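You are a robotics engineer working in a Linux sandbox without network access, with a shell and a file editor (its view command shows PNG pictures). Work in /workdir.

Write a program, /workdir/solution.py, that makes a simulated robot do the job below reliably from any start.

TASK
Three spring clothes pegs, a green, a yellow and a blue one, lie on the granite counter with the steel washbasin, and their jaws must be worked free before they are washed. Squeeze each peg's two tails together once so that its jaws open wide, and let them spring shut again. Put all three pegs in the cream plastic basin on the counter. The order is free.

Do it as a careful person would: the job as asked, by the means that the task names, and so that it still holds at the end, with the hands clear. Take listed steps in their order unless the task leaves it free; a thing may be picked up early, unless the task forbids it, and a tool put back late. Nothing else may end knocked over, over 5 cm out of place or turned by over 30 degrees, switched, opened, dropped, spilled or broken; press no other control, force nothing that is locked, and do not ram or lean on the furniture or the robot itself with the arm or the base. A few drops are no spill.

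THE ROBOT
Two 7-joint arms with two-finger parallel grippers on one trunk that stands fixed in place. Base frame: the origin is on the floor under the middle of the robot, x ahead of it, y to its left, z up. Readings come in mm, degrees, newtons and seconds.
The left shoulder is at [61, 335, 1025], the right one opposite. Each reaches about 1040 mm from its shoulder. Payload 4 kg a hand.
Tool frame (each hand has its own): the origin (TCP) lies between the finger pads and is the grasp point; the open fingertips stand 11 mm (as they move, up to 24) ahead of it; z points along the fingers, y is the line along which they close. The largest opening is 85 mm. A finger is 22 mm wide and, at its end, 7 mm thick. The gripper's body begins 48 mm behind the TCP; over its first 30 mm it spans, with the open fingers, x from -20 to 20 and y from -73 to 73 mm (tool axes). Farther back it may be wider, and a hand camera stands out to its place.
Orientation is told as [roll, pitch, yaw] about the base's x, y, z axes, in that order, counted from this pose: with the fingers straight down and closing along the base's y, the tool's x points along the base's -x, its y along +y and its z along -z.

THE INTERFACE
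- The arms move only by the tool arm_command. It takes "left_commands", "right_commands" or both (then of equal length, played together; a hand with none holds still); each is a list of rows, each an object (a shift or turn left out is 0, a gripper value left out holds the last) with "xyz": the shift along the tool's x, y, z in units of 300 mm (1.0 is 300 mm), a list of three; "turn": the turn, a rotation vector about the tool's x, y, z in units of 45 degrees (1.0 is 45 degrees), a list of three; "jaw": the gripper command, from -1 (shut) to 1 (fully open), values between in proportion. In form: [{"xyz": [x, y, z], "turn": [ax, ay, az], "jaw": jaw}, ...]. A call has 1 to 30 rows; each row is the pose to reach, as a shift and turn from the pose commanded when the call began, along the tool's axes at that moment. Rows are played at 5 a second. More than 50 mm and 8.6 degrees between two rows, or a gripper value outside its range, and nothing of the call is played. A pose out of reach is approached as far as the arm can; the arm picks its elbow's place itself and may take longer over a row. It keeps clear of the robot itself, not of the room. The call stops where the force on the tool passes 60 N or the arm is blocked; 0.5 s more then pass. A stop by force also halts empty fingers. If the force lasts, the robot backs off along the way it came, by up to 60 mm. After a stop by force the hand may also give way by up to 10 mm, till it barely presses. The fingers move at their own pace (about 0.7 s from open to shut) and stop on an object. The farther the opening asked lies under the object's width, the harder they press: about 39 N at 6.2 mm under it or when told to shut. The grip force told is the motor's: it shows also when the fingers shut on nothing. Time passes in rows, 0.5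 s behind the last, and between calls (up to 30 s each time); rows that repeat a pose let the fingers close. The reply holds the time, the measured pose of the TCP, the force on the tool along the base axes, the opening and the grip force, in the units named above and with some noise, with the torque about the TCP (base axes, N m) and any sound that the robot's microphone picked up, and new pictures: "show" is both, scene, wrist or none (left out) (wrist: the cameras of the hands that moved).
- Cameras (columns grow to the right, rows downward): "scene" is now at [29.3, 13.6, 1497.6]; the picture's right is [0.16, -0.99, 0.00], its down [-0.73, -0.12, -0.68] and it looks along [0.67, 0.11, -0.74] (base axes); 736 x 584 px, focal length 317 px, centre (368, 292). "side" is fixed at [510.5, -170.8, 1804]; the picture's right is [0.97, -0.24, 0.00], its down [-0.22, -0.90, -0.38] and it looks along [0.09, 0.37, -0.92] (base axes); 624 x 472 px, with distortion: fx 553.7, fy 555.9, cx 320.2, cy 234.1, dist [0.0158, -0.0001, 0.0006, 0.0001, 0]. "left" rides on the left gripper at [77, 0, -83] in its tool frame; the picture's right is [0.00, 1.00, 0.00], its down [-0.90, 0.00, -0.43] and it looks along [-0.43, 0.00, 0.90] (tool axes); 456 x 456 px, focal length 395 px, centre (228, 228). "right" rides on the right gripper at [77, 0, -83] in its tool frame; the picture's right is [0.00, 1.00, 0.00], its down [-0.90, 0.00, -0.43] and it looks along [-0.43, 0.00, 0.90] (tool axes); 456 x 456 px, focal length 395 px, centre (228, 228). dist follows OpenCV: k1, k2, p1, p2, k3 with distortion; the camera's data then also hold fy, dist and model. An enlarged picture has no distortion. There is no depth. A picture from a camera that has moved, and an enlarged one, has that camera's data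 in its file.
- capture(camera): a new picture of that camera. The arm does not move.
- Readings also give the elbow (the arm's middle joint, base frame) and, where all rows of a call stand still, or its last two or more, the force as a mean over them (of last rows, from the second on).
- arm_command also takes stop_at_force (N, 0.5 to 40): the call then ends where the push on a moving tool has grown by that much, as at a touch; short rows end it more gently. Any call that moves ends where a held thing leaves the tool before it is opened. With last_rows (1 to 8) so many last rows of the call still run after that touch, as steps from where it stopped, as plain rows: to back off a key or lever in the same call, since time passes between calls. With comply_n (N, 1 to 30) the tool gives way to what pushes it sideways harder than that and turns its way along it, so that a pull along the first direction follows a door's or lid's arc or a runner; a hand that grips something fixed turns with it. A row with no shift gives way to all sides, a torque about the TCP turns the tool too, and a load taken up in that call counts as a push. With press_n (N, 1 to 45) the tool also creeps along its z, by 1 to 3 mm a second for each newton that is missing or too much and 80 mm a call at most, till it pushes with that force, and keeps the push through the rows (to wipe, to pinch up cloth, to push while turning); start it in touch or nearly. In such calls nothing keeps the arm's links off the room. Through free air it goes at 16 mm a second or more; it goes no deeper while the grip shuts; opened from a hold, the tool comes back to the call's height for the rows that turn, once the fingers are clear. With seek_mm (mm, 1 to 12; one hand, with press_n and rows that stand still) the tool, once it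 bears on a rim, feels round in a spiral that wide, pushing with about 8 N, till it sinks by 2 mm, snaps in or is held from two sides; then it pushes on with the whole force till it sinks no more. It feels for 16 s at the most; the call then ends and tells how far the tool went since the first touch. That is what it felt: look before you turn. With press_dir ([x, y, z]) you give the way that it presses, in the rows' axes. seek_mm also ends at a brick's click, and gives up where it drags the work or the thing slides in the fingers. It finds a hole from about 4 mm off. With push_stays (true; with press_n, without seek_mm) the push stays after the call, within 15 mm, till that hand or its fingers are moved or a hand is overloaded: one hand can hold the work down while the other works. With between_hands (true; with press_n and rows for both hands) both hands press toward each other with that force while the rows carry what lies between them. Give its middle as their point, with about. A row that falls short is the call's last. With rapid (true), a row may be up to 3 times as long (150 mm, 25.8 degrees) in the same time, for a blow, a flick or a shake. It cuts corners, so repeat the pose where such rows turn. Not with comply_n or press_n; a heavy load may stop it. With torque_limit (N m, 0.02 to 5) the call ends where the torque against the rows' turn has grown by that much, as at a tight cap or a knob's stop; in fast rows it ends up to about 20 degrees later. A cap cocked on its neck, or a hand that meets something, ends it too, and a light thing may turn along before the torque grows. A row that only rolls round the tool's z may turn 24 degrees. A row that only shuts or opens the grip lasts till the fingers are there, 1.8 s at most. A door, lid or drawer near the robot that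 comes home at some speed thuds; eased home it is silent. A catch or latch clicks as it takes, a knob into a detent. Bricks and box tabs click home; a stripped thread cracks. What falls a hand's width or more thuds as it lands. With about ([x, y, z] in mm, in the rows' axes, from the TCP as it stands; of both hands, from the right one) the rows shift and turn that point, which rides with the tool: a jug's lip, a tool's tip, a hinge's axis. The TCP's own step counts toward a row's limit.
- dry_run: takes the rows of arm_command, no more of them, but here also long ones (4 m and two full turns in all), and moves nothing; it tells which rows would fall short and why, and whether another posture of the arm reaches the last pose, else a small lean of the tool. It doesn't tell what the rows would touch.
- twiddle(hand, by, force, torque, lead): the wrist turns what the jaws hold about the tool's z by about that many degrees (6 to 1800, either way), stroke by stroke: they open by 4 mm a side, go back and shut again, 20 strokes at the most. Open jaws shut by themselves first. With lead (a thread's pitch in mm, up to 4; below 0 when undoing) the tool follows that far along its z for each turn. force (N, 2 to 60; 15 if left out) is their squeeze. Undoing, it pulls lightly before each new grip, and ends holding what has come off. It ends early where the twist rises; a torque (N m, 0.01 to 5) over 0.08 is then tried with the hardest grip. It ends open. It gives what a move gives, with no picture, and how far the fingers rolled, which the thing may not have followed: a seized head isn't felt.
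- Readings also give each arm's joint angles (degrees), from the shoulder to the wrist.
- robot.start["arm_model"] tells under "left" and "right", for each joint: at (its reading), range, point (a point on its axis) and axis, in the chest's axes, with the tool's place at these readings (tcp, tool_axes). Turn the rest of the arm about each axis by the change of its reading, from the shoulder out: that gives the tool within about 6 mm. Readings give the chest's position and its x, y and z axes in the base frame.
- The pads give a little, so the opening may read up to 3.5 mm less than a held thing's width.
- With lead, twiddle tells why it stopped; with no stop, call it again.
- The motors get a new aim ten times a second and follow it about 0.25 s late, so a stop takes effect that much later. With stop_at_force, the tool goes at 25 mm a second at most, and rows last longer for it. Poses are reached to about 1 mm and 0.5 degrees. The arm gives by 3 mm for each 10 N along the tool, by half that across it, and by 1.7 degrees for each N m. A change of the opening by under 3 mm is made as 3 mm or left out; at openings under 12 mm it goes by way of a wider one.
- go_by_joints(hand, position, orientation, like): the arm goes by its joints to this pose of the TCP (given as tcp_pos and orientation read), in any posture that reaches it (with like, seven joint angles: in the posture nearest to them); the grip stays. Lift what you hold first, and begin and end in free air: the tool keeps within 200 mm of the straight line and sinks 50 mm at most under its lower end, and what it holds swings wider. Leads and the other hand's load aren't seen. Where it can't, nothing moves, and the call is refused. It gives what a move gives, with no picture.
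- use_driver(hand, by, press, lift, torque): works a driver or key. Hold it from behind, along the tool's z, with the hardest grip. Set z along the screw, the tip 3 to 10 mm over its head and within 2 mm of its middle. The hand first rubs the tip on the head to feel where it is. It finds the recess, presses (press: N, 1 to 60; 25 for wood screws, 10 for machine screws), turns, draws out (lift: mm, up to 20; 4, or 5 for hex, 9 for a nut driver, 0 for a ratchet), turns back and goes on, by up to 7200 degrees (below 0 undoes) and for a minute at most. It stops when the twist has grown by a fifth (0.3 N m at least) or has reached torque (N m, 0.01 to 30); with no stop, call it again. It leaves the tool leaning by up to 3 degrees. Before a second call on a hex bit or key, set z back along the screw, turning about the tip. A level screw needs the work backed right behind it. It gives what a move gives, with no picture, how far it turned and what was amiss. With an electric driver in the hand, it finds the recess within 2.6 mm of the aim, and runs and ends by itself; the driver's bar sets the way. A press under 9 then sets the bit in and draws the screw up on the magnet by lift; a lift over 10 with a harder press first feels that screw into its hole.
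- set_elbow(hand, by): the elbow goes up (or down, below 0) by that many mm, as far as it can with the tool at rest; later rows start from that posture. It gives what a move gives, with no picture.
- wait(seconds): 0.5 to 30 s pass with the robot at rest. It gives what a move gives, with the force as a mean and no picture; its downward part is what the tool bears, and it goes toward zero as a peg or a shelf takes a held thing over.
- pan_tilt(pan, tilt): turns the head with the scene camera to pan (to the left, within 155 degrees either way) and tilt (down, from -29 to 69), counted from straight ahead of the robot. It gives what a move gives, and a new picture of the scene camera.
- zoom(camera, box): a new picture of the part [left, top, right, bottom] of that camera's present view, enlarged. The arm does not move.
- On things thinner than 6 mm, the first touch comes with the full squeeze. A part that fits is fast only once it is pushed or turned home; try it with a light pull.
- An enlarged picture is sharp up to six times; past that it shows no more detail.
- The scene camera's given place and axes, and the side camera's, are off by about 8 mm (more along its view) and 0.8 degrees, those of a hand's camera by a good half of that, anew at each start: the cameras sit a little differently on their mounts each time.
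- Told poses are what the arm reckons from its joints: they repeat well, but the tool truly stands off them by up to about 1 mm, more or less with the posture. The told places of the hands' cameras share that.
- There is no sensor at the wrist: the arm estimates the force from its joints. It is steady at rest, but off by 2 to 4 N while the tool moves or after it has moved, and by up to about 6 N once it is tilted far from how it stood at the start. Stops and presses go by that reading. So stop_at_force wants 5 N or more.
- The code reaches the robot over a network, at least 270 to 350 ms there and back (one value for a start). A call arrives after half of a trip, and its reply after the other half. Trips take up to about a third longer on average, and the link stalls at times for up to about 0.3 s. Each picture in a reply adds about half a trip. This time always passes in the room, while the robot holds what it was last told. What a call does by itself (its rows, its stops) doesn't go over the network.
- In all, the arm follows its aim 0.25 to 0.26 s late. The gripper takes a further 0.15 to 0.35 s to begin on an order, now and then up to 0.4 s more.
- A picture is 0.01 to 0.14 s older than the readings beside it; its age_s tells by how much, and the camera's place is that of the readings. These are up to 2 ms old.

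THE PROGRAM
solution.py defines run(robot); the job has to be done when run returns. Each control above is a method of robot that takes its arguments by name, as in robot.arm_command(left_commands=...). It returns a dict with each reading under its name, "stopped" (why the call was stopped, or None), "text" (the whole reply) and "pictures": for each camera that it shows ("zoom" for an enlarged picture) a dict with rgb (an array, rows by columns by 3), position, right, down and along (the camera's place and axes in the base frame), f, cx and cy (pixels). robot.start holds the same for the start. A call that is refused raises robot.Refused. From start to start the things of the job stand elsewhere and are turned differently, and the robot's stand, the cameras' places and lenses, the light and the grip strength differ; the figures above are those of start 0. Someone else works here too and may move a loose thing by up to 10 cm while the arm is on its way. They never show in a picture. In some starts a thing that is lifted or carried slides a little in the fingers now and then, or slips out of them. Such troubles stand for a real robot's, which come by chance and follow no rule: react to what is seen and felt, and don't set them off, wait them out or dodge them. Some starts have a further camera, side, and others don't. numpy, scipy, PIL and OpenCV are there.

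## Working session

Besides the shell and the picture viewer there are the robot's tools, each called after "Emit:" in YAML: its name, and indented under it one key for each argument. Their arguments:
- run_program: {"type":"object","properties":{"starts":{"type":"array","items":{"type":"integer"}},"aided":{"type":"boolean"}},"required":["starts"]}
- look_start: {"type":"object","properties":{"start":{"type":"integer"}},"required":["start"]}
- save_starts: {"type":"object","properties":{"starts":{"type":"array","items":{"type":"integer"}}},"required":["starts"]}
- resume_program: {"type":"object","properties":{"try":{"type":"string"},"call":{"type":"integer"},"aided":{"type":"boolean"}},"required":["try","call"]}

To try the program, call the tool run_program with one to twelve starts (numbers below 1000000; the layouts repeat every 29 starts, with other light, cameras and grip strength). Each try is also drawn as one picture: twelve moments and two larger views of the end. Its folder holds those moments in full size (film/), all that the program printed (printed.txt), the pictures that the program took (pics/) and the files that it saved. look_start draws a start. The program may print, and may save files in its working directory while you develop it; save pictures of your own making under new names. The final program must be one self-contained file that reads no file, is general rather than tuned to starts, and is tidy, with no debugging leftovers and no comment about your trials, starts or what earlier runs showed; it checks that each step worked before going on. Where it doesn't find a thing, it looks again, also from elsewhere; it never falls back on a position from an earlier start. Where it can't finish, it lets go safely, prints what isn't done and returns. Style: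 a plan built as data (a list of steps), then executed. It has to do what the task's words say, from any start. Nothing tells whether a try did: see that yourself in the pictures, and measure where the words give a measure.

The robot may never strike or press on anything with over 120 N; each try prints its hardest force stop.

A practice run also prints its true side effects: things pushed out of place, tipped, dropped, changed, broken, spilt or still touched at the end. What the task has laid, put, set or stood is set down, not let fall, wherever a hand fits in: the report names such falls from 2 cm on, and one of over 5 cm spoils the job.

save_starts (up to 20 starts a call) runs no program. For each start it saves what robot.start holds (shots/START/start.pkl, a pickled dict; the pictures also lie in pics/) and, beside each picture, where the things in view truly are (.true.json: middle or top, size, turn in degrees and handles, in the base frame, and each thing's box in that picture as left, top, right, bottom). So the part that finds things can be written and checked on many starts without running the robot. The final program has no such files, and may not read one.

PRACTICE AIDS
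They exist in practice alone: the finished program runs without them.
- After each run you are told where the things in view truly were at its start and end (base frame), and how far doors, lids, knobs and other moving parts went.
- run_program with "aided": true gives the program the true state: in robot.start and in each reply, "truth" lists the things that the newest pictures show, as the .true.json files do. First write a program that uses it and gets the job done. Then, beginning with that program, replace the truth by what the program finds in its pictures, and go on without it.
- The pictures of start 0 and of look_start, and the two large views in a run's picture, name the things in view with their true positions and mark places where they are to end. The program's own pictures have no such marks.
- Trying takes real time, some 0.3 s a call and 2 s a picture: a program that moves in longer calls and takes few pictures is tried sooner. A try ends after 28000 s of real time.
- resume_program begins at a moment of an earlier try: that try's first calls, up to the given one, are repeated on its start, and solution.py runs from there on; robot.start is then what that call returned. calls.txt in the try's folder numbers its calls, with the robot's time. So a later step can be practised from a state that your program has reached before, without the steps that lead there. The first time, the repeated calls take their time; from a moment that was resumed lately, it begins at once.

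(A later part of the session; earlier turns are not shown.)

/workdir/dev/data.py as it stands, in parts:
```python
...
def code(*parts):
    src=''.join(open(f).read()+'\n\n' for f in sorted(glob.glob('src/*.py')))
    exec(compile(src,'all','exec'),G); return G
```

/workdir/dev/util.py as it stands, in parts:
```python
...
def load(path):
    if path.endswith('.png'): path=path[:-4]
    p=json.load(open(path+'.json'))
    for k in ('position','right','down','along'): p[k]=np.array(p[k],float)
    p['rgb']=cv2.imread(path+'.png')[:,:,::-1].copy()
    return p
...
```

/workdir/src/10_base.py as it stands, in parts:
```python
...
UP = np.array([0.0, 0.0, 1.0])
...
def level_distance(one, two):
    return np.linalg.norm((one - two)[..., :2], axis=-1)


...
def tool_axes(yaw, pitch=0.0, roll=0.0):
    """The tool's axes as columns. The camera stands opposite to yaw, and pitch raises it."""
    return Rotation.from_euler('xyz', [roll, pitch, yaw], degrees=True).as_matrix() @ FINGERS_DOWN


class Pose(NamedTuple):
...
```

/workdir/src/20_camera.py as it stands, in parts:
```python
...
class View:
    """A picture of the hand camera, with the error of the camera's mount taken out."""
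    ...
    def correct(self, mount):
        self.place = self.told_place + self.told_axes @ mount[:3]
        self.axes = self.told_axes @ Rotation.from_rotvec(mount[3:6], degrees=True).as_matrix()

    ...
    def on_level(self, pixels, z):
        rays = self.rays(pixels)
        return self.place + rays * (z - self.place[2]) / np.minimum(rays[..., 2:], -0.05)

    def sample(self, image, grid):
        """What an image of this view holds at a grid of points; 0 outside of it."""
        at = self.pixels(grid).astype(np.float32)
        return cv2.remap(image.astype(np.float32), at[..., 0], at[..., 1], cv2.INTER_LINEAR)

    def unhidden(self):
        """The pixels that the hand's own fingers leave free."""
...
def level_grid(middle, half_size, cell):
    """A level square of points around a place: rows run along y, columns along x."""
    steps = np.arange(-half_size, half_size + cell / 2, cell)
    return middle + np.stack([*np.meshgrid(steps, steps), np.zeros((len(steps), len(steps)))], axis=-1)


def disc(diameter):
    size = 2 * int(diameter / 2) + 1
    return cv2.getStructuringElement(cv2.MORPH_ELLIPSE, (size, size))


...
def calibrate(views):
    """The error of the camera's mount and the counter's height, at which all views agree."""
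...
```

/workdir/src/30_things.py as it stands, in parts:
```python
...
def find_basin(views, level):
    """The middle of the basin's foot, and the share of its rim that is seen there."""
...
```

```bash
cd /workdir; cat src/30_things.py src/40_counter.py; cat dev/data.py dev/t3.py dev/util.py dev/mont.py
```

```text
# ---------------------------------------------------------------- the pegs

PEG_COLOURS = {                 # hues, saturations, least brightness
    'green': ((72, 150), (0.30, 0.85), 0.2),
    'yellow': ((39, 66), (0.57, 1.01), 0.35),
    'blue': ((203, 245), (0.33, 0.90), 0.2)}
PEG_HEIGHT = 10.0
TAILS, JAWS = -40.0, 32.0       # the ends, counted along the peg from its spring
PEG_HALF = np.array([(TAILS, 6.1), (TAILS, 9.0), (0, 7.1), (JAWS, 4.1), (JAWS, 0.8), (0, 1.3)])
FULL_GAPE = 17.0


class Peg(NamedTuple):
    spring: np.ndarray          # the point under the spring, on what the peg lies on
    angle: float                # the bearing from the tails to the jaws
    gape: float = 0.0           # how far the jaws are open
    match: float = 0.0          # how well the outline fits the picture, 0 to 1

    def point(self, along):
        return self.spring + along * heading(self.angle)

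    def halves(self):
        for side in (1, -1):
            angle = self.angle + side * self.gape / 2
            yield self.spring + PEG_HALF @ np.stack([heading(angle), side * heading(angle + 90)])

    def points(self):
        """Points along the upper edges, for keeping clear of the peg."""
        edges = [np.linspace(half, np.roll(half, 1, axis=0), 12).reshape(-1, 3) for half in self.halves()]
        return np.concatenate(edges) + PEG_HEIGHT * UP


def fit_peg(view, colour, guess, free_gape=False, least_seen=0.5):
    """Shift and turn the outline of a peg till it best covers that colour in the view."""
    cell, half_size = 0.5, 56.0
    grid = level_grid(guess.spring + PEG_HEIGHT * UP, half_size, cell)
    seen = view.sample(view.unhidden(), grid)
    shown = view.sample(view.coloured(*PEG_COLOURS[colour]), grid) * seen
    foot_scale = 1 - PEG_HEIGHT / (view.place[2] - guess.spring[2])

    def draw(outlines):
        canvas = np.zeros(seen.shape, np.uint8)
        for outline in outlines:
            corners = np.round((outline[:, :2] - grid[0, 0, :2]) / cell * 16).astype(np.int32)
            cv2.fillConvexPoly(canvas, cv2.convexHull(corners), 255, cv2.LINE_AA, 4)
        return canvas.astype(np.float32) / 255

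    def peg_at(change):
        gape = guess.gape + change[3] if free_gape else guess.gape
        return Peg(guess.spring + [change[0], change[1], 0], guess.angle + change[2], gape)

    def mismatch(change):
        tops = list(peg_at(change).halves())
        top = draw(tops)
        whole = draw([np.concatenate([half, view.place + (half - view.place) * foot_scale]) for half in tops])
        expected = max((top * seen).sum(), least_seen * top.sum())
        return -(top * shown).sum() / (expected + (shown * (1 - whole)).sum())

    change = np.zeros(4 if free_gape else 3)
    for size in (3.0, 1.0):
        simplex = change + np.vstack([np.zeros(len(change)), size * np.eye(len(change))])
        best = optimize.minimize(mismatch, change, method='Nelder-Mead',
                                 options={'initial_simplex': simplex, 'xatol': 0.1, 'fatol': 0.002})
        change = best.x
    return peg_at(change)._replace(match=-best.fun)


def colour_blobs(view, colour, z):
    """The patches of a peg's colour that could be a peg, each as points at the height z."""
    shown = (view.coloured(*PEG_COLOURS[colour]) & view.unhidden()).astype(np.uint8)
    scale = view.focal / (view.place[2] - z)
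    shown = cv2.morphologyEx(shown, cv2.MORPH_OPEN, np.ones((2, 2), np.uint8))
    labels, count = ndimage.label(cv2.dilate(shown, disc(6 * scale)))
    for label in range(1, count + 1):
        rows, columns = np.nonzero((labels == label) & (shown > 0))
        if 120 < len(rows) / scale ** 2 < 2500:
            yield view.on_level(np.stack([columns, rows], axis=1), z)


def long_axis(points):
    """The two ends of a long patch of points."""
    middle = points.mean(axis=0)
    direction = np.linalg.svd(points - middle, full_matrices=False)[2][0]
    return middle + np.percentile((points - middle) @ direction, [0.5, 99.5])[:, None] * direction


def find_peg(view, colour, level):
    """The best fit of a peg that lies on its side at that level, or None."""
    fits = []
    for blob in colour_blobs(view, colour, level + PEG_HEIGHT):
        ends = long_axis(blob) - PEG_HEIGHT * UP
        if 35 < level_distance(*ends) < 110:
            for tail, jaw in (ends, ends[::-1]):
                angle = bearing(jaw - tail)
                guess = Peg((tail + jaw) / 2 - (TAILS + JAWS) / 2 * heading(angle), angle)
                fits.append(fit_peg(view, colour, guess, least_seen=1.0))
    return max(fits, key=lambda peg: peg.match, default=None)


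# ---------------------------------------------------------------- the cream basin

CREAM = ((36, 75), (0.13, 0.66), 0.4)
RIM_RADIUS, RIM_HEIGHT = 111.7, 106.0
BASIN_FLOOR = 5.0
BASIN_WALL = np.array([(68, 8), (74, 16), (84, 50), (99, 98), (103, 107), (113, 104)], float)  # radius, height


def find_basin(views, level):
    """The middle of the basin's foot, and the share of its rim that is seen there."""
    edge = []
    for view in views:
        cream = cv2.morphologyEx(view.coloured(*CREAM).astype(np.uint8), cv2.MORPH_OPEN, disc(13))
        labels, count = ndimage.label(cream)
        large = np.flatnonzero(np.bincount(labels.ravel())[1:] > 2500) + 1
        cream = ndimage.binary_fill_holes(np.isin(labels, large))
        rows, columns = np.nonzero(cream & ~ndimage.binary_erosion(cream)
                                   & ndimage.binary_erosion(view.unhidden(), iterations=4))
        edge.append(view.on_level(np.stack([columns, rows], axis=1), level + RIM_HEIGHT))
    edge = np.concatenate(edge)
    if len(edge) < 100:
        return None, 0.0

    def on_rim(middle, tolerance):
        return edge[abs(level_distance(edge, middle) - RIM_RADIUS) < tolerance]

    def share(middle):
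        offsets = on_rim(middle, 2.5) - middle
        return len(set(np.degrees(np.arctan2(offsets[:, 1], offsets[:, 0])) // 3)) / 120

    guesses = []
    for one, two in itertools.permutations(edge[::len(edge) // 40], 2):
        half = level_distance(one, two) / 2
        if 25 < half < RIM_RADIUS - 5:
            guesses.append((one + two) / 2 + math.sqrt(RIM_RADIUS ** 2 - half ** 2) * heading(bearing(two - one) + 90))
    if not guesses:
        return None, 0.0
    middle = max(guesses, key=share)
    for _ in range(2):
        rim = on_rim(middle, 5.0)
        middle[:2] = optimize.least_squares(
            lambda xy: level_distance(rim[:, :2], xy) - RIM_RADIUS, middle[:2], loss='soft_l1').x
    return middle - RIM_HEIGHT * UP, share(middle)


def basin_points(middle):
    profile = np.concatenate([np.linspace(low, high, 1 + int(np.linalg.norm(high - low) / 9))
                              for low, high in itertools.pairwise(BASIN_WALL)])
    ring = np.array([heading(angle) for angle in range(0, 360, 5)])
    return np.concatenate([middle + radius * ring + height * UP for radius, height in profile])


# ---------------------------------------------------------------- the counter and its clutter

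def bare_counter(view, level):
    """The pixels that show granite, told by its colour once the speckles are evened out."""
    scale = view.focal / (view.place[2] - level)
    even = cv2.medianBlur(view.rgb, len(disc(17 * scale)))
    hue, saturation, value = cv2.split(cv2.cvtColor(even.astype(np.float32) / 255, cv2.COLOR_RGB2HSV))
    grey = cv2.GaussianBlur(view.value, (0, 0), scale)
    steps = np.hypot(*np.gradient(np.log(grey + 0.05))) * scale
    speckled = (cv2.medianBlur(np.uint8(255 * (steps > 0.05)), len(disc(21 * scale))) > 0) & view.unhidden()
    usual = speckled & (hue < 40) & (saturation > 0.25)
    if usual.sum() < 500:
        return usual
    return ((abs(hue - np.median(hue[usual])) < 7.5) & (saturation > 0.62 * np.median(saturation[usual]))
            & (value > 0.15) & view.unhidden())


class Counter:
    """Where the granite is, and how high the things that stand on it can be."""
    CELL = 2.0

    def __init__(self, views, level, basin):
        self.level = level
        middle = np.mean([view.place for view in views], axis=0) * (1, 1, 0) + level * UP
        self.grid = level_grid(middle, 400, self.CELL)
        granite, clear = [], []
        for view in views:
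            granite.append(bare_counter(view, level))
            dark = cv2.morphologyEx(np.uint8(view.value < 0.25), cv2.MORPH_OPEN, disc(15)) > 0
            pegs = np.any([view.coloured(*colour) for colour in PEG_COLOURS.values()], axis=0)
            thin = cv2.dilate(np.uint8(pegs), disc(11)) & ~cv2.dilate(cv2.erode(np.uint8(pegs), disc(19)), disc(41))
            clear.append((granite[-1] | dark | (thin > 0)) & view.unhidden())
        self.granite = largest_patch(self._any_view(views, granite, 0))
        sink = convex(largest_patch(self._any_view(views, [(view.value < 0.25) & view.unhidden() for view in views], 0)
                                    & convex(self.granite) & ~self.granite))
        self.top = convex(self.granite) & ~sink
        standing = ndimage.binary_erosion(self.top, iterations=3) & (level_distance(self.grid, basin) > RIM_RADIUS)
        standing = ndimage.binary_opening(standing & ~self._any_view(views, clear, 0), disc(7))
        layers = []
        for height in range(8, 200, 8):
            layers.append(self.grid[standing & ~ndimage.binary_erosion(standing)] + height * UP)
            standing &= ~self._any_view(views, clear, height + 4)
        self.clutter = np.concatenate(layers)

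    def _any_view(self, views, masks, height):
        return np.any([view.sample(mask, self.grid + height * UP) > 0.5 for view, mask in zip(views, masks)], axis=0)


def largest_patch(mask):
    labels, count = ndimage.label(ndimage.binary_opening(mask, iterations=2))
    return labels == 1 + np.argmax(np.bincount(labels.ravel(), minlength=2)[1:])


def convex(mask):
    filled = np.zeros(mask.shape, np.uint8)
    if mask.any():
        cv2.fillConvexPoly(filled, cv2.convexHull(cv2.findNonZero(np.uint8(mask))), 1)
    return filled > 0
import pickle, glob, sys, numpy as np, cv2
np.set_printoptions(suppress=True, precision=1, linewidth=200)
G={}
def code(*parts):
    src=''.join(open(f).read()+'\n\n' for f in sorted(glob.glob('src/*.py')))
    exec(compile(src,'all','exec'),G); return G
import sys,time; sys.path.insert(0,'dev')
from data import *
g=code(); globals().update(g)
ims=[]
for f in sorted(glob.glob('runs/00[56]*/log.pkl'))[:6]:
    L=pickle.load(open(f,'rb'))
    V=[View(l[1],Pose(l[2],tool_axes(*l[3])),l[4],np.zeros(6)) for l in L]
    mount,level=calibrate(V[:5])
    for v in V: v.correct(mount)
    b,s=find_basin(V[5:6],level); b2,s2=find_basin(V[2:3],level)
    t=time.time(); W=V[:4]+V[5:6]; C=Counter(W,level,b); print(f,b,s,b2,s2,len(C.clutter),time.time()-t)
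    im=np.zeros(C.grid.shape,np.float32); n=np.zeros(C.grid.shape[:2],np.float32)
    for v in W[1:3]+W[4:]:
        w=v.sample(v.unhidden(),C.grid); im+=v.sample(v.rgb,C.grid)*w[...,None]; n+=w
    im=(im/np.maximum(n,1e-3)[...,None]).astype(np.uint8)
    im[C.top&~ndimage.binary_erosion(C.top)]=(0,255,255)
    im[C.granite&~ndimage.binary_erosion(C.granite)]=(255,0,255)
    for p in C.clutter[np.argsort(C.clutter[:,2])]:
        i=((p-C.grid[0,0])/2).round().astype(int); im[i[1],i[0]]=cv2.applyColorMap(np.uint8([[min(255,(p[2]-level)*1.3)]]),cv2.COLORMAP_JET)[0,0,::-1]
    ims.append(cv2.resize(im[50:390,130:360].transpose(1,0,2)[::-1,::-1],None,fx=1.8,fy=1.8,interpolation=cv2.INTER_NEAREST))
cv2.imwrite('v/a.png',np.vstack([np.hstack(ims[:3]),np.hstack(ims[3:])])[:,:,::-1])
import json, cv2, numpy as np
def load(path):
    if path.endswith('.png'): path=path[:-4]
    p=json.load(open(path+'.json'))
    for k in ('position','right','down','along'): p[k]=np.array(p[k],float)
    p['rgb']=cv2.imread(path+'.png')[:,:,::-1].copy()
    return p
def proj(p,P):
    d=np.asarray(P,float)-p['position']
    z=d@p['along']
    return np.stack([p['cx']+p['f']*(d@p['right'])/z, p['cy']+p.get('fy',p['f'])*(d@p['down'])/z],-1)
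def rect(p,c,ang,z,half,res):
    u=np.array([np.cos(ang),np.sin(ang),0]); v=np.array([-np.sin(ang),np.cos(ang),0])
    a=np.arange(-half[0],half[0],res)+res/2; b=np.arange(-half[1],half[1],res)+res/2
    P=np.array([c[0],c[1],z])+a[None,:,None]*u-b[:,None,None]*v
    m=proj(p,P).astype(np.float32)-0.5
    return cv2.remap(p['rgb'],m[...,0],m[...,1],cv2.INTER_CUBIC)
import sys, cv2, numpy as np
# usage: mont.py out cols size files...
out, cols, size = sys.argv[1], int(sys.argv[2]), int(sys.argv[3])
ims=[]
for f in sys.argv[4:]:
    im=cv2.imread(f)
    s=size/max(im.shape[:2])
    im=cv2.resize(im,None,fx=s,fy=s,interpolation=cv2.INTER_AREA if s<1 else cv2.INTER_CUBIC)
    c=np.zeros((size,size,3),np.uint8); c[:im.shape[0],:im.shape[1]]=im[:size,:size]
    parts=f.split('/')
    lab=(parts[1] if len(parts)>2 else '')+' '+parts[-1][:-4]
    cv2.putText(c,lab,(3,13),0,0.42,(0,0,0),3); cv2.putText(c,lab,(3,13),0,0.42,(255,255,255),1)
    ims.append(c)
while len(ims)%cols: ims.append(ims[0]*0)
cv2.imwrite(out,np.vstack([np.hstack(ims[i:i+cols]) for i in range(0,len(ims),cols)]))
```

View /workdir/start0/pics/000_scene.png

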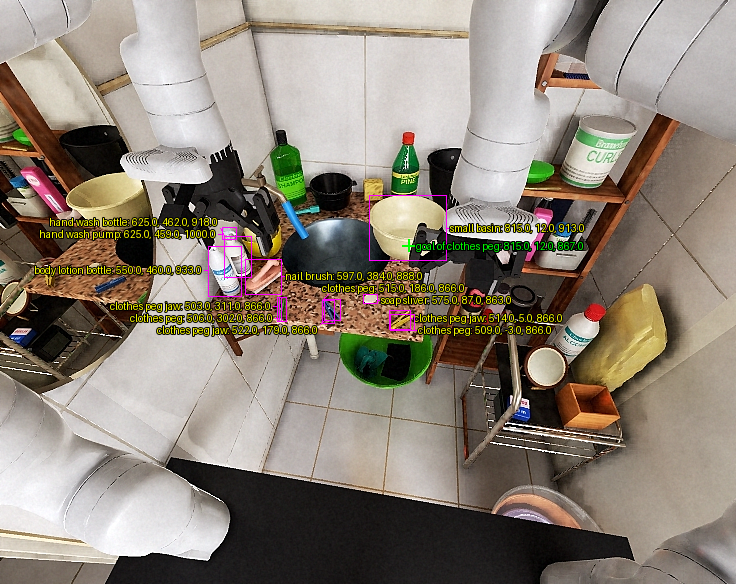

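```bash
cd /workdir; python dev/t3.py; cat shots/0/pics/000_scene.true.json 2>/dev/null | head -c 2500; ls shots/0 shots/0/pics; cat dev/e5.py
```

```text
runs/005_start40/log.pkl [814.6  11.8 860.2] 0.7833333333333333 [802.3  28.1 860.2] 0.11666666666666667 17963 0.983722448348999
runs/006_start11/log.pkl [815.8  12.1 859.8] 1.0 [804.4  30.9 859.8] 0.13333333333333333 10805 0.9594757556915283
runs/006_start13/log.pkl [764.3  12.2 859.2] 0.9166666666666666 [760.9  18.6 859.2] 0.20833333333333334 8411 1.028263807296753
runs/006_start15/log.pkl [814.1  12.2 860.1] 0.975 [806.2  27.5 860.1] 0.125 22410 0.9555599689483643
runs/006_start4/log.pkl [813.5  11.6 860.9] 1.0 [802.9  30.2 860.9] 0.13333333333333333 15003 0.984750509262085
runs/006_start6/log.pkl [814.7  12.1 859.7] 0.85 [802.5  32.3 859.7] 0.125 9268 1.0074536800384521
{"time_s": 0.0, "things": [{"name": "clothes peg jaw", "centre": [503.0, 311.0, 866.0], "moves": "turns", "axis": [0.0, 0.01, -1.0], "pivot": [501.0, 306.0, 865.0], "now": -0.0, "shut_open": [0.0, 17.0], "box": [277, 297, 281, 321]}, {"name": "clothes peg", "centre": [506.0, 302.0, 866.0], "size": [72.0, 8.0, 11.0], "yaw": -167.0, "tilt": 0, "foot_top_z": [860.0, 871.0], "box": [279, 297, 286, 321]}, {"name": "small basin", "centre": [815.0, 12.0, 913.0], "size": [212.0, 207.0, 105.0], "yaw": -90.0, "tilt": 0, "foot_top_z": [860.0, 966.0], "box": [369, 195, 446, 260]}, {"name": "clothes peg jaw", "centre": [514.0, 5.0, 866.0], "moves": "turns", "axis": [0.0, 0.01, -1.0], "pivot": [509.0, 4.0, 865.0], "now": -0.0, "shut_open": [0.0, 17.0], "box": [389, 310, 410, 329]}, {"name": "clothes peg", "centre": [509.0, -3.0, 866.0], "size": [72.0, 8.0, 11.0], "yaw": 137.0, "tilt": 0, "foot_top_z": [860.0, 871.0], "box": [390, 314, 414, 330]}, {"name": "clothes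 peg jaw", "centre": [522.0, 179.0, 866.0], "moves": "turns", "axis": [0.01, -0.01, -1.0], "pivot": [521.0, 184.0, 865.0], "now": -0.0, "shut_open": [0.0, 17.0], "box": [324, 299, 340, 320]}, {"name": "clothes peg", "centre": [515.0, 186.0, 866.0], "size": [72.0, 8.0, 11.0], "yaw": 40.0, "tilt": 0, "foot_top_z": [860.0, 871.0], "box": [322, 300, 334, 323]}, {"name": "body lotion pump", "centre": [547.0, 456.0, 1030.0], "handles": [[550.0, 460.0, 1038.0]], "moves": "slides", "axis": [0.0, 0.0, -1.0], "now": -0.0, "shut_open": [0.0, 13.0]}, {"name": "hand wash pump", "centre": [625.0, 459.0, 1000.0], "handles": [[625.0, 462.0, 1008.0]], "moves": "slides", "axis": [0.0, 0.0, -1.0], "now": -0.0, "shut_open": [0.0, 13.0], "box": [222, 227, 236, 239]}, {"name": "body lotion bottle", "centre": [550.0, 460.0, 933.0], "size": [46.0, 46.0, 147.0], "yaw": -40.0, "tilt": 0, "foot_top_z": [860.0, 1007.0], "box": [208, 246, 241, 296]}, {"name": "soap sliver", "centre": [575.0, 87.0, 863.0], "size": [40.0, 32.0, 7.0], "yaw": -60.0, "tilt": 0, "foot_top_z": [860.0, 867.0], "box": [363, 294, 377, 303]}, {"name": "nail brush", "centre": [597.0, 384.0, 888.0], "size": [114.0, 48.0, 57.0], "yaw": -28.0, "tilt": 0, "foot_top_z": [860.0, 917.0], "box": [245, 259, 281, 294]}, {"name": "hand wash bottle", "centre": [625.0, 462.0, 918.0], "size": [48.0, 48.0, 117.0], "yaw": -10.0, "tilt": 0, "foot_top_z": [860.0, 977.0], "box": [224, 236, 251, 277]}]}shots/0:
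pics
start.pkl

shots/0/pics:
000_left.json
000_left.png
000_left.true.json
000_right.json
000_right.png
000_right.true.json
000_scene.json
000_scene.png
000_scene.true.json
000_side.json
000_side.png
000_side.true.json

CAM = np.array([77., 0, -83])
def look_pose(cam, yaw=170, pitch=25, roll=0):
    return Pose(np.array(cam, float) - tool_axes(yaw, pitch, roll) @ CAM, (yaw, pitch, roll))
def run(robot):
    np.set_printoptions(suppress=True, precision=0, linewidth=200)
    B = Arm(robot, 'right'); A = Arm(robot, 'left')
    B.move(Pose(np.array([280., -230, 1200]), B.pose.angles))
    old = A._read
    def rd(r, y):
        old(r, y)
        w = A.pose.tcp - WRIST * A.pose.axes[:, 2]; e = np.array(r['left_elbow']) - A.shoulder
        print(A.pose.tcp, np.array(A.pose.angles), 'w', w, 'el', np.array(r['left_elbow']), 'off %.0f' % (e @ heading(bearing(w - A.shoulder) + 90)), np.array(r['left_joint angles']), r['stopped'] or '')
    A._read = rd
    def P(x, y, z, *a): return Pose(np.array([x, y, z], float), a)
    for g in (P(450, 130, 1160, 30, 0, 0), P(450, 130, 1160, 170, 0, 0), P(525, 310, 1152, 170, 25, 0), P(525, 100, 1152, 170, 25, 0), P(520, 300, 1080, 330, 0, 0), P(520, 300, 1080, 180, 0, 0), P(520, 300, 1080, 60, 0, 0)):
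        A.move(g)
    print('lift'); rd(robot.set_elbow(hand='left', by=200), A.pose.angles[0])
    A.move(P(520, 300, 1080, 30, 0, 0))
    print('lift'); rd(robot.set_elbow(hand='left', by=200), A.pose.angles[0])
    for g in (P(520, 100, 1080, 30, 0, 0), P(520, 100, 1080, 310, 0, 0)):
        A.move(g)
    print('lift'); rd(robot.set_elbow(hand='left', by=200), A.pose.angles[0])
    A.move(P(520, 100, 1080, 100, 0, 0))
    r = robot.pan_tilt(pan=60, tilt=20)
    r = robot.pan_tilt(pan=100, tilt=15)
```

View /workdir/v/a.png

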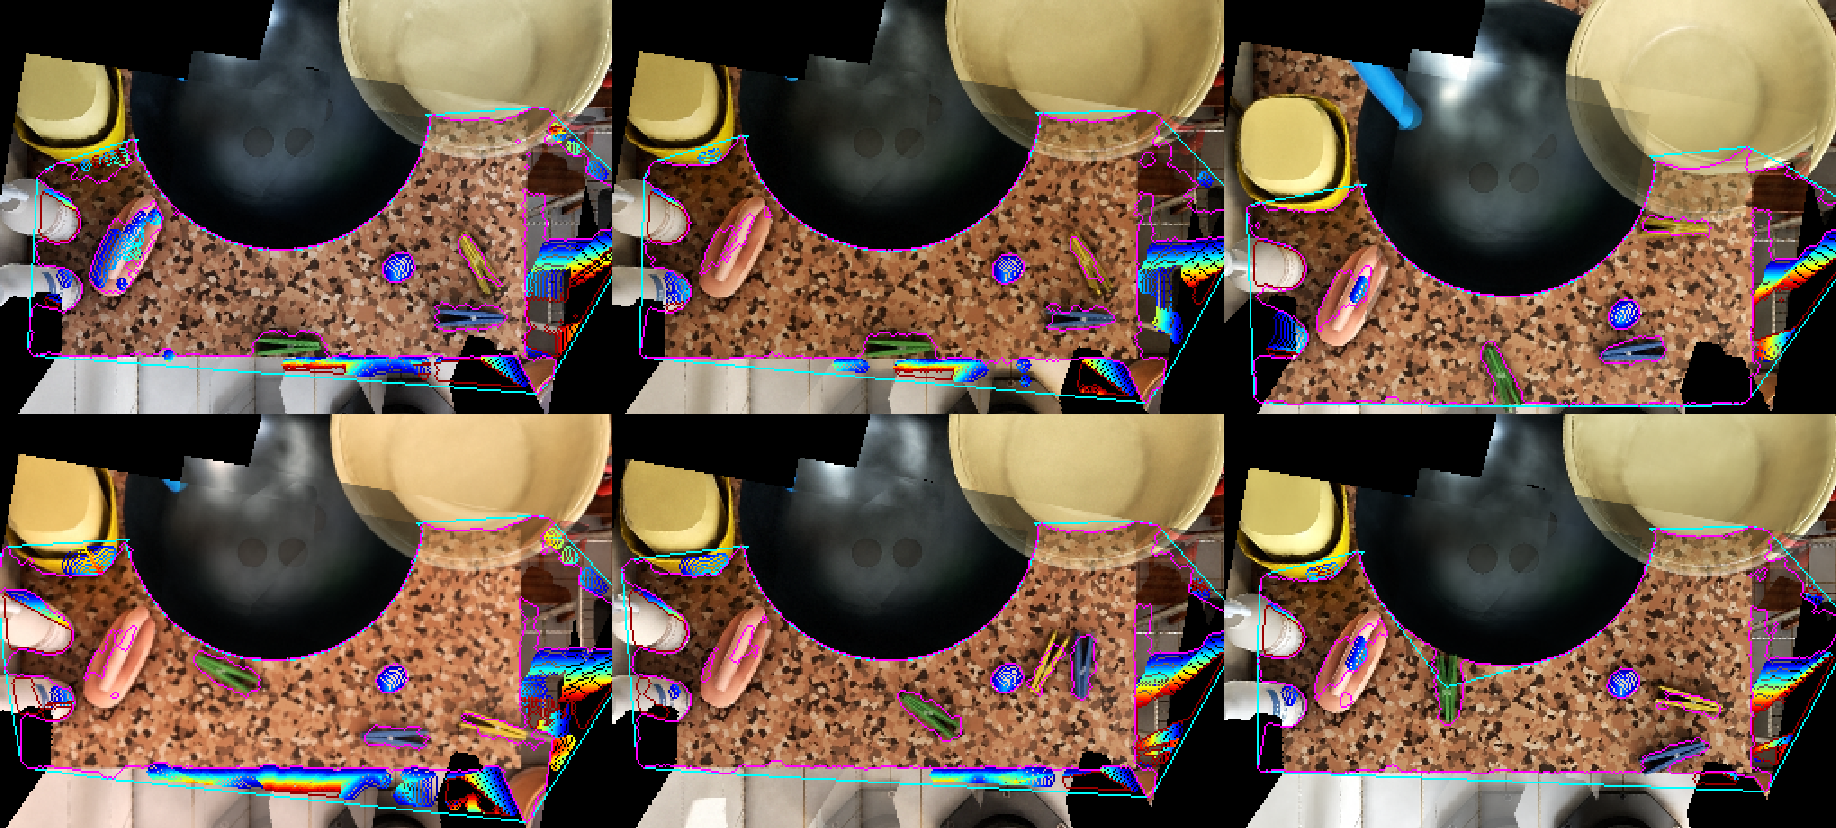

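```bash
cd /workdir; cat > dev/t4.py <<'E'
import sys; sys.path.insert(0,'dev')
from data import *
L=pickle.load(open('runs/006_start9/log.pkl','rb'))
ims=[l[1]['rgb'] for l in L[:9]]
for l in L: print(l[0],l[2],l[3],l[1]['position'])
cv2.imwrite('v/b.png',cv2.resize(np.vstack([np.hstack(ims[i:i+3]) for i in (0,3,6)])[:,:,::-1],None,fx=.8,fy=.8,interpolation=cv2.INTER_AREA))
E
python dev/t4.py
python - <<'E'
import json,glob
for s in range(20):
    t={}
    for f in glob.glob(f'/workdir/shots/{s}/pics/*.true.json'):
        for th in json.load(open(f))['things']:
            t[(th['name'],tuple(th['centre']))]=th
    print(s,[(int(k[1][0]),int(k[1][1]),int(v['yaw'])) for k,v in t.items() if k[0]=='clothes peg'], [(k[0][:5],int(k[1][0]),int(k[1][1])) for k,v in t.items() if k[0] in('small basin','soap sliver','nail brush')])
E
```

```text
survey [ 456.1  284.6 1181.9] (np.float64(80.19999999999999), 24.8, 0.2) [ 450.7  248.8 1288.5]
survey [ 525.9  325.  1152.6] (np.float64(170.10000000000002), 25.2, 0.2) [ 560.6  319.8 1259.7]
survey [ 525.5  136.3 1152.1] (np.float64(170.0), 25.2, 0.1) [ 559.9  131.1 1258.9]
survey [ 462.3  -30.  1151.8] (np.float64(239.89999999999998), 24.8, -0.3) [ 480.3    0.8 1258.3]
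cal [ 520.7   90.4 1050.4] (np.float64(169.7), -3.1, -0.1) [ 600.6   76.  1128.3]
basin [ 705.4   55.8 1129.1] (np.float64(160.3), 35.2, 0.0) [ 720.2   51.  1240.3]
hover [581.3 235.1 965.8] (np.float64(294.0), 10.1, 0.0) [ 555.8  291.  1060. ]
hover [671.6  98.3 965.7] (np.float64(51.099999999999994), 10.1, 0.0) [ 633.3   50.  1060.2]
hover [564.    3.  964.8] (np.float64(292.1), 10.2, -0.1) [ 540.3   59.8 1059.3]
0 [(506, 302, -167), (509, -3, 137), (515, 186, 40)] [('small', 815, 12), ('soap ', 575, 87), ('nail ', 597, 384)]
1 [(493, 273, 128), (600, 0, -62), (515, -25, 79)] [('small', 815, 12), ('soap ', 575, 87)]
2 [(501, 375, -69), (617, 118, -69), (501, 172, 105)] [('small', 815, 62), ('soap ', 575, 137)]
3 [(499, 224, 106), (576, 46, -66), (515, 123, 75)] [('small', 815, 62), ('soap ', 575, 137), ('nail ', 597, 434)]
4 [(531, 176, 56), (589, 40, 153), (589, 0, 177)] [('small', 815, 12), ('soap ', 575, 87), ('nail ', 597, 384)]
5 [(549, 169, -49), (610, -10, -5), (498, 46, 65)] [('small', 815, 12), ('soap ', 575, 87)]
6 [(569, 276, -179), (560, 15, -103), (500, 36, -70)] [('small', 815, 12), ('nail ', 597, 384), ('soap ', 575, 87)]
7 [(553, 240, -17), (630, 36, -63), (582, -29, 178)] [('small', 815, 12), ('soap ', 575, 87), ('nail ', 597, 384)]
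8 [(523, 113, 92), (604, 10, 80), (536, 24, 157)] [('small', 815, 12), ('soap ', 575, 87)]
9 [(567, 268, 114), (648, 70, -129), (550, 36, 112)] [('small', 815, 62)]
10 [(531, 181, -104), (603, 29, 24), (521, 88, -83)] [('small', 815, 62), ('soap ', 575, 137)]
11 [(494, 209, -89), (580, 4, 29), (525, 10, -90)] [('small', 815, 12), ('soap ', 575, 87)]
12 [(555, 251, 168), (540, 177, -52), (534, -21, -150)] [('small', 815, 12), ('soap ', 575, 87), ('nail ', 597, 384)]
13 [(454, 226, 24), (626, 33, -92), (479, 79, 95)] [('small', 765, 12), ('soap ', 525, 87)]
14 [(455, 145, -92), (616, 36, 64), (507, 216, 41)] [('small', 765, 62), ('soap ', 525, 137)]
15 [(577, 273, 64), (527, -24, -106), (505, 85, 88)] [('small', 815, 12), ('soap ', 575, 87), ('nail ', 597, 384)]
16 [(522, 272, 50), (535, 27, -49), (503, 191, -25)] [('small', 815, 62), ('soap ', 575, 137), ('nail ', 597, 434)]
17 [(518, 249, -16), (555, 164, 161), (563, -4, -1)] [('small', 815, 12), ('soap ', 575, 87)]
18 [(561, 121, -91), (486, 71, -170), (534, 12, 157)] [('small', 765, 62), ('soap ', 525, 137), ('nail ', 547, 434)]
19 [(516, 343, 8), (610, 89, 165), (527, 18, -38)] [('small', 815, 62), ('soap ', 575, 137), ('nail ', 597, 434)]
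```

```bash
cd /workdir; cat > src/40_counter.py <<'E'


# ---------------------------------------------------------------- the counter and its clutter

def largest_patch(mask):
    labels, _ = ndimage.label(mask)
    return labels == 1 + np.argmax(np.bincount(labels.ravel(), minlength=2)[1:])


def convex(mask):
    filled = np.zeros(mask.shape, np.uint8)
    if mask.any():
        cv2.fillConvexPoly(filled, cv2.convexHull(cv2.findNonZero(np.uint8(mask))), 1)
    return filled > 0


def opened(mask, diameter):
    return cv2.morphologyEx(np.uint8(mask), cv2.MORPH_OPEN, disc(diameter)) > 0


def grown(mask, diameter):
    return cv2.dilate(np.uint8(mask), disc(diameter)) > 0


class Counter:
    """Where the granite is, and how high the things that stand on it can be."""
    CELL = 2.0

    def __init__(self, views, level, basin):
        self.views = views
        self.grid = level_grid(np.mean([view.place for view in views], axis=0) * (1, 1, 0) + level * UP, 400, self.CELL)
        speckled = self._agreeing_speckles()
        granite = [self._granite(view, speckled) for view in views]
        dark = [opened(view.value < 0.25, 15) & view.unhidden() for view in views]
        clear = [bare | hollow | self._pegs(view) for view, bare, hollow in zip(views, granite, dark)]
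        self.granite = largest_patch(opened(self._in_any_view(granite), 5))
        outline = convex(self.granite)
        self.top = outline & ~convex(largest_patch(opened(self._in_any_view(dark) & outline & ~self.granite, 15)))
        standing = ndimage.binary_erosion(self.top, iterations=3) & (level_distance(self.grid, basin) > RIM_RADIUS)
        standing = opened(standing & ~self._in_any_view(clear), 7)
        layers = []
        for height in range(8, 200, 8):
            edge = standing & ~ndimage.binary_erosion(standing)
            standing = standing & ~self._in_any_view(clear, height + 4)
            layers.append(self.grid[edge][::2] + height * UP)
        self.clutter = np.concatenate(layers)

    def _in_any_view(self, masks, height=0.0):
        return np.any([view.sample(mask, self.grid + height * UP) > 0.5 for view, mask in zip(self.views, masks)], axis=0)

    def _agreeing_speckles(self):
        """The places where two views show the same pattern at the counter's level."""
        def mean(image):
            return cv2.blur(image, (9, 9))

        patterns = []
        for view in self.views:
            grey = np.log(view.sample(view.value, self.grid) + 0.1)
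            fine = (grey - cv2.GaussianBlur(grey, (0, 0), 2.5)) * (view.sample(view.unhidden(), self.grid) > 0.99)
            patterns.append(np.clip(fine, -0.1, 0.1))
        agreeing = np.any([mean(one * two) > 0.003 for one, two in itertools.combinations(patterns, 2)], axis=0)
        return largest_patch(opened(agreeing, 5))

    def _granite(self, view, speckled):
        """The pixels that show granite: near agreeing speckles, and of their mean colour."""
        size = 17 * view.focal / (view.place[2] - self.grid[0, 0, 2])
        even = cv2.medianBlur(view.rgb, len(disc(size)))
        hue, saturation, value = cv2.split(cv2.cvtColor(even.astype(np.float32) / 255, cv2.COLOR_RGB2HSV))
        pixels = np.stack(np.meshgrid(*map(np.arange, hue.shape[::-1])), axis=-1)
        cells = ((view.on_level(pixels, self.grid[0, 0, 2]) - self.grid[0, 0]) / self.CELL).astype(np.float32)
        near = cv2.remap(np.uint8(grown(speckled, 9)), cells[..., 0], cells[..., 1], cv2.INTER_NEAREST) > 0
        near &= view.unhidden()
        if not near.any():
            return near
        return near & (abs(hue - np.median(hue[near])) < 7.5) & (saturation > 0.62 * np.median(saturation[near]))

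    @staticmethod
    def _pegs(view):
        """The pixels on and around thin things of the pegs' colours."""
        coloured = np.any([view.coloured(*colour) for colour in PEG_COLOURS.values()], axis=0)
        return grown(coloured, 15) & ~grown(opened(coloured, 19), 23) & view.unhidden()
E
cat > dev/t3.py <<'E'
import sys,time; sys.path.insert(0,'dev')
from data import *
g=code(); globals().update(g)
ims=[]
for f in sorted(glob.glob('runs/00[56]*/log.pkl'))[:6]:
    L=pickle.load(open(f,'rb'))
    V=[View(l[1],Pose(l[2],tool_axes(*l[3])),l[4],np.zeros(6)) for l in L]
    mount,level=calibrate(V[:5])
    for v in V: v.correct(mount)
    b,s=find_basin(V[5:6],level)
    t=time.time(); W=V[:4]+V[5:6]; C=Counter(W,level,b); print(f,b,s,len(C.clutter),time.time()-t)
    im=np.zeros(C.grid.shape,np.float32); n=np.zeros(C.grid.shape[:2],np.float32)
    for v in W[1:3]+W[4:]:
        w=v.sample(v.unhidden(),C.grid); im+=v.sample(v.rgb,C.grid)*w[...,None]; n+=w
    im=(im/np.maximum(n,1e-3)[...,None]).astype(np.uint8)
    sp=C._agreeing_speckles()
    im[sp&~ndimage.binary_erosion(sp)]=(255,255,255)
    im[C.top&~ndimage.binary_erosion(C.top)]=(0,255,255)
    im[C.granite&~ndimage.binary_erosion(C.granite)]=(255,0,255)
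    for p in C.clutter[np.argsort(C.clutter[:,2])]:
        i=((p-C.grid[0,0])/2).round().astype(int); im[i[1],i[0]]=cv2.applyColorMap(np.uint8([[min(255,(p[2]-level)*1.3)]]),cv2.COLORMAP_JET)[0,0,::-1]
    ims.append(cv2.resize(im[50:390,130:360].transpose(1,0,2)[::-1,::-1],None,fx=1.8,fy=1.8,interpolation=cv2.INTER_NEAREST))
cv2.imwrite('v/a.png',np.vstack([np.hstack(ims[:3]),np.hstack(ims[3:])])[:,:,::-1])
E
python dev/t3.py
```

```text
runs/005_start40/log.pkl [814.6  11.8 860.2] 0.7833333333333333 2754 1.44096040725708
runs/006_start11/log.pkl [815.8  12.1 859.8] 1.0 2491 1.0902283191680908
runs/006_start13/log.pkl [764.3  12.2 859.2] 0.9166666666666666 2631 1.0534381866455078
runs/006_start15/log.pkl [814.1  12.2 860.1] 0.975 1272 1.0408294200897217
runs/006_start4/log.pkl [813.5  11.6 860.9] 1.0 538 1.056596040725708
runs/006_start6/log.pkl [814.7  12.1 859.7] 0.85 1198 1.4520018100738525
```

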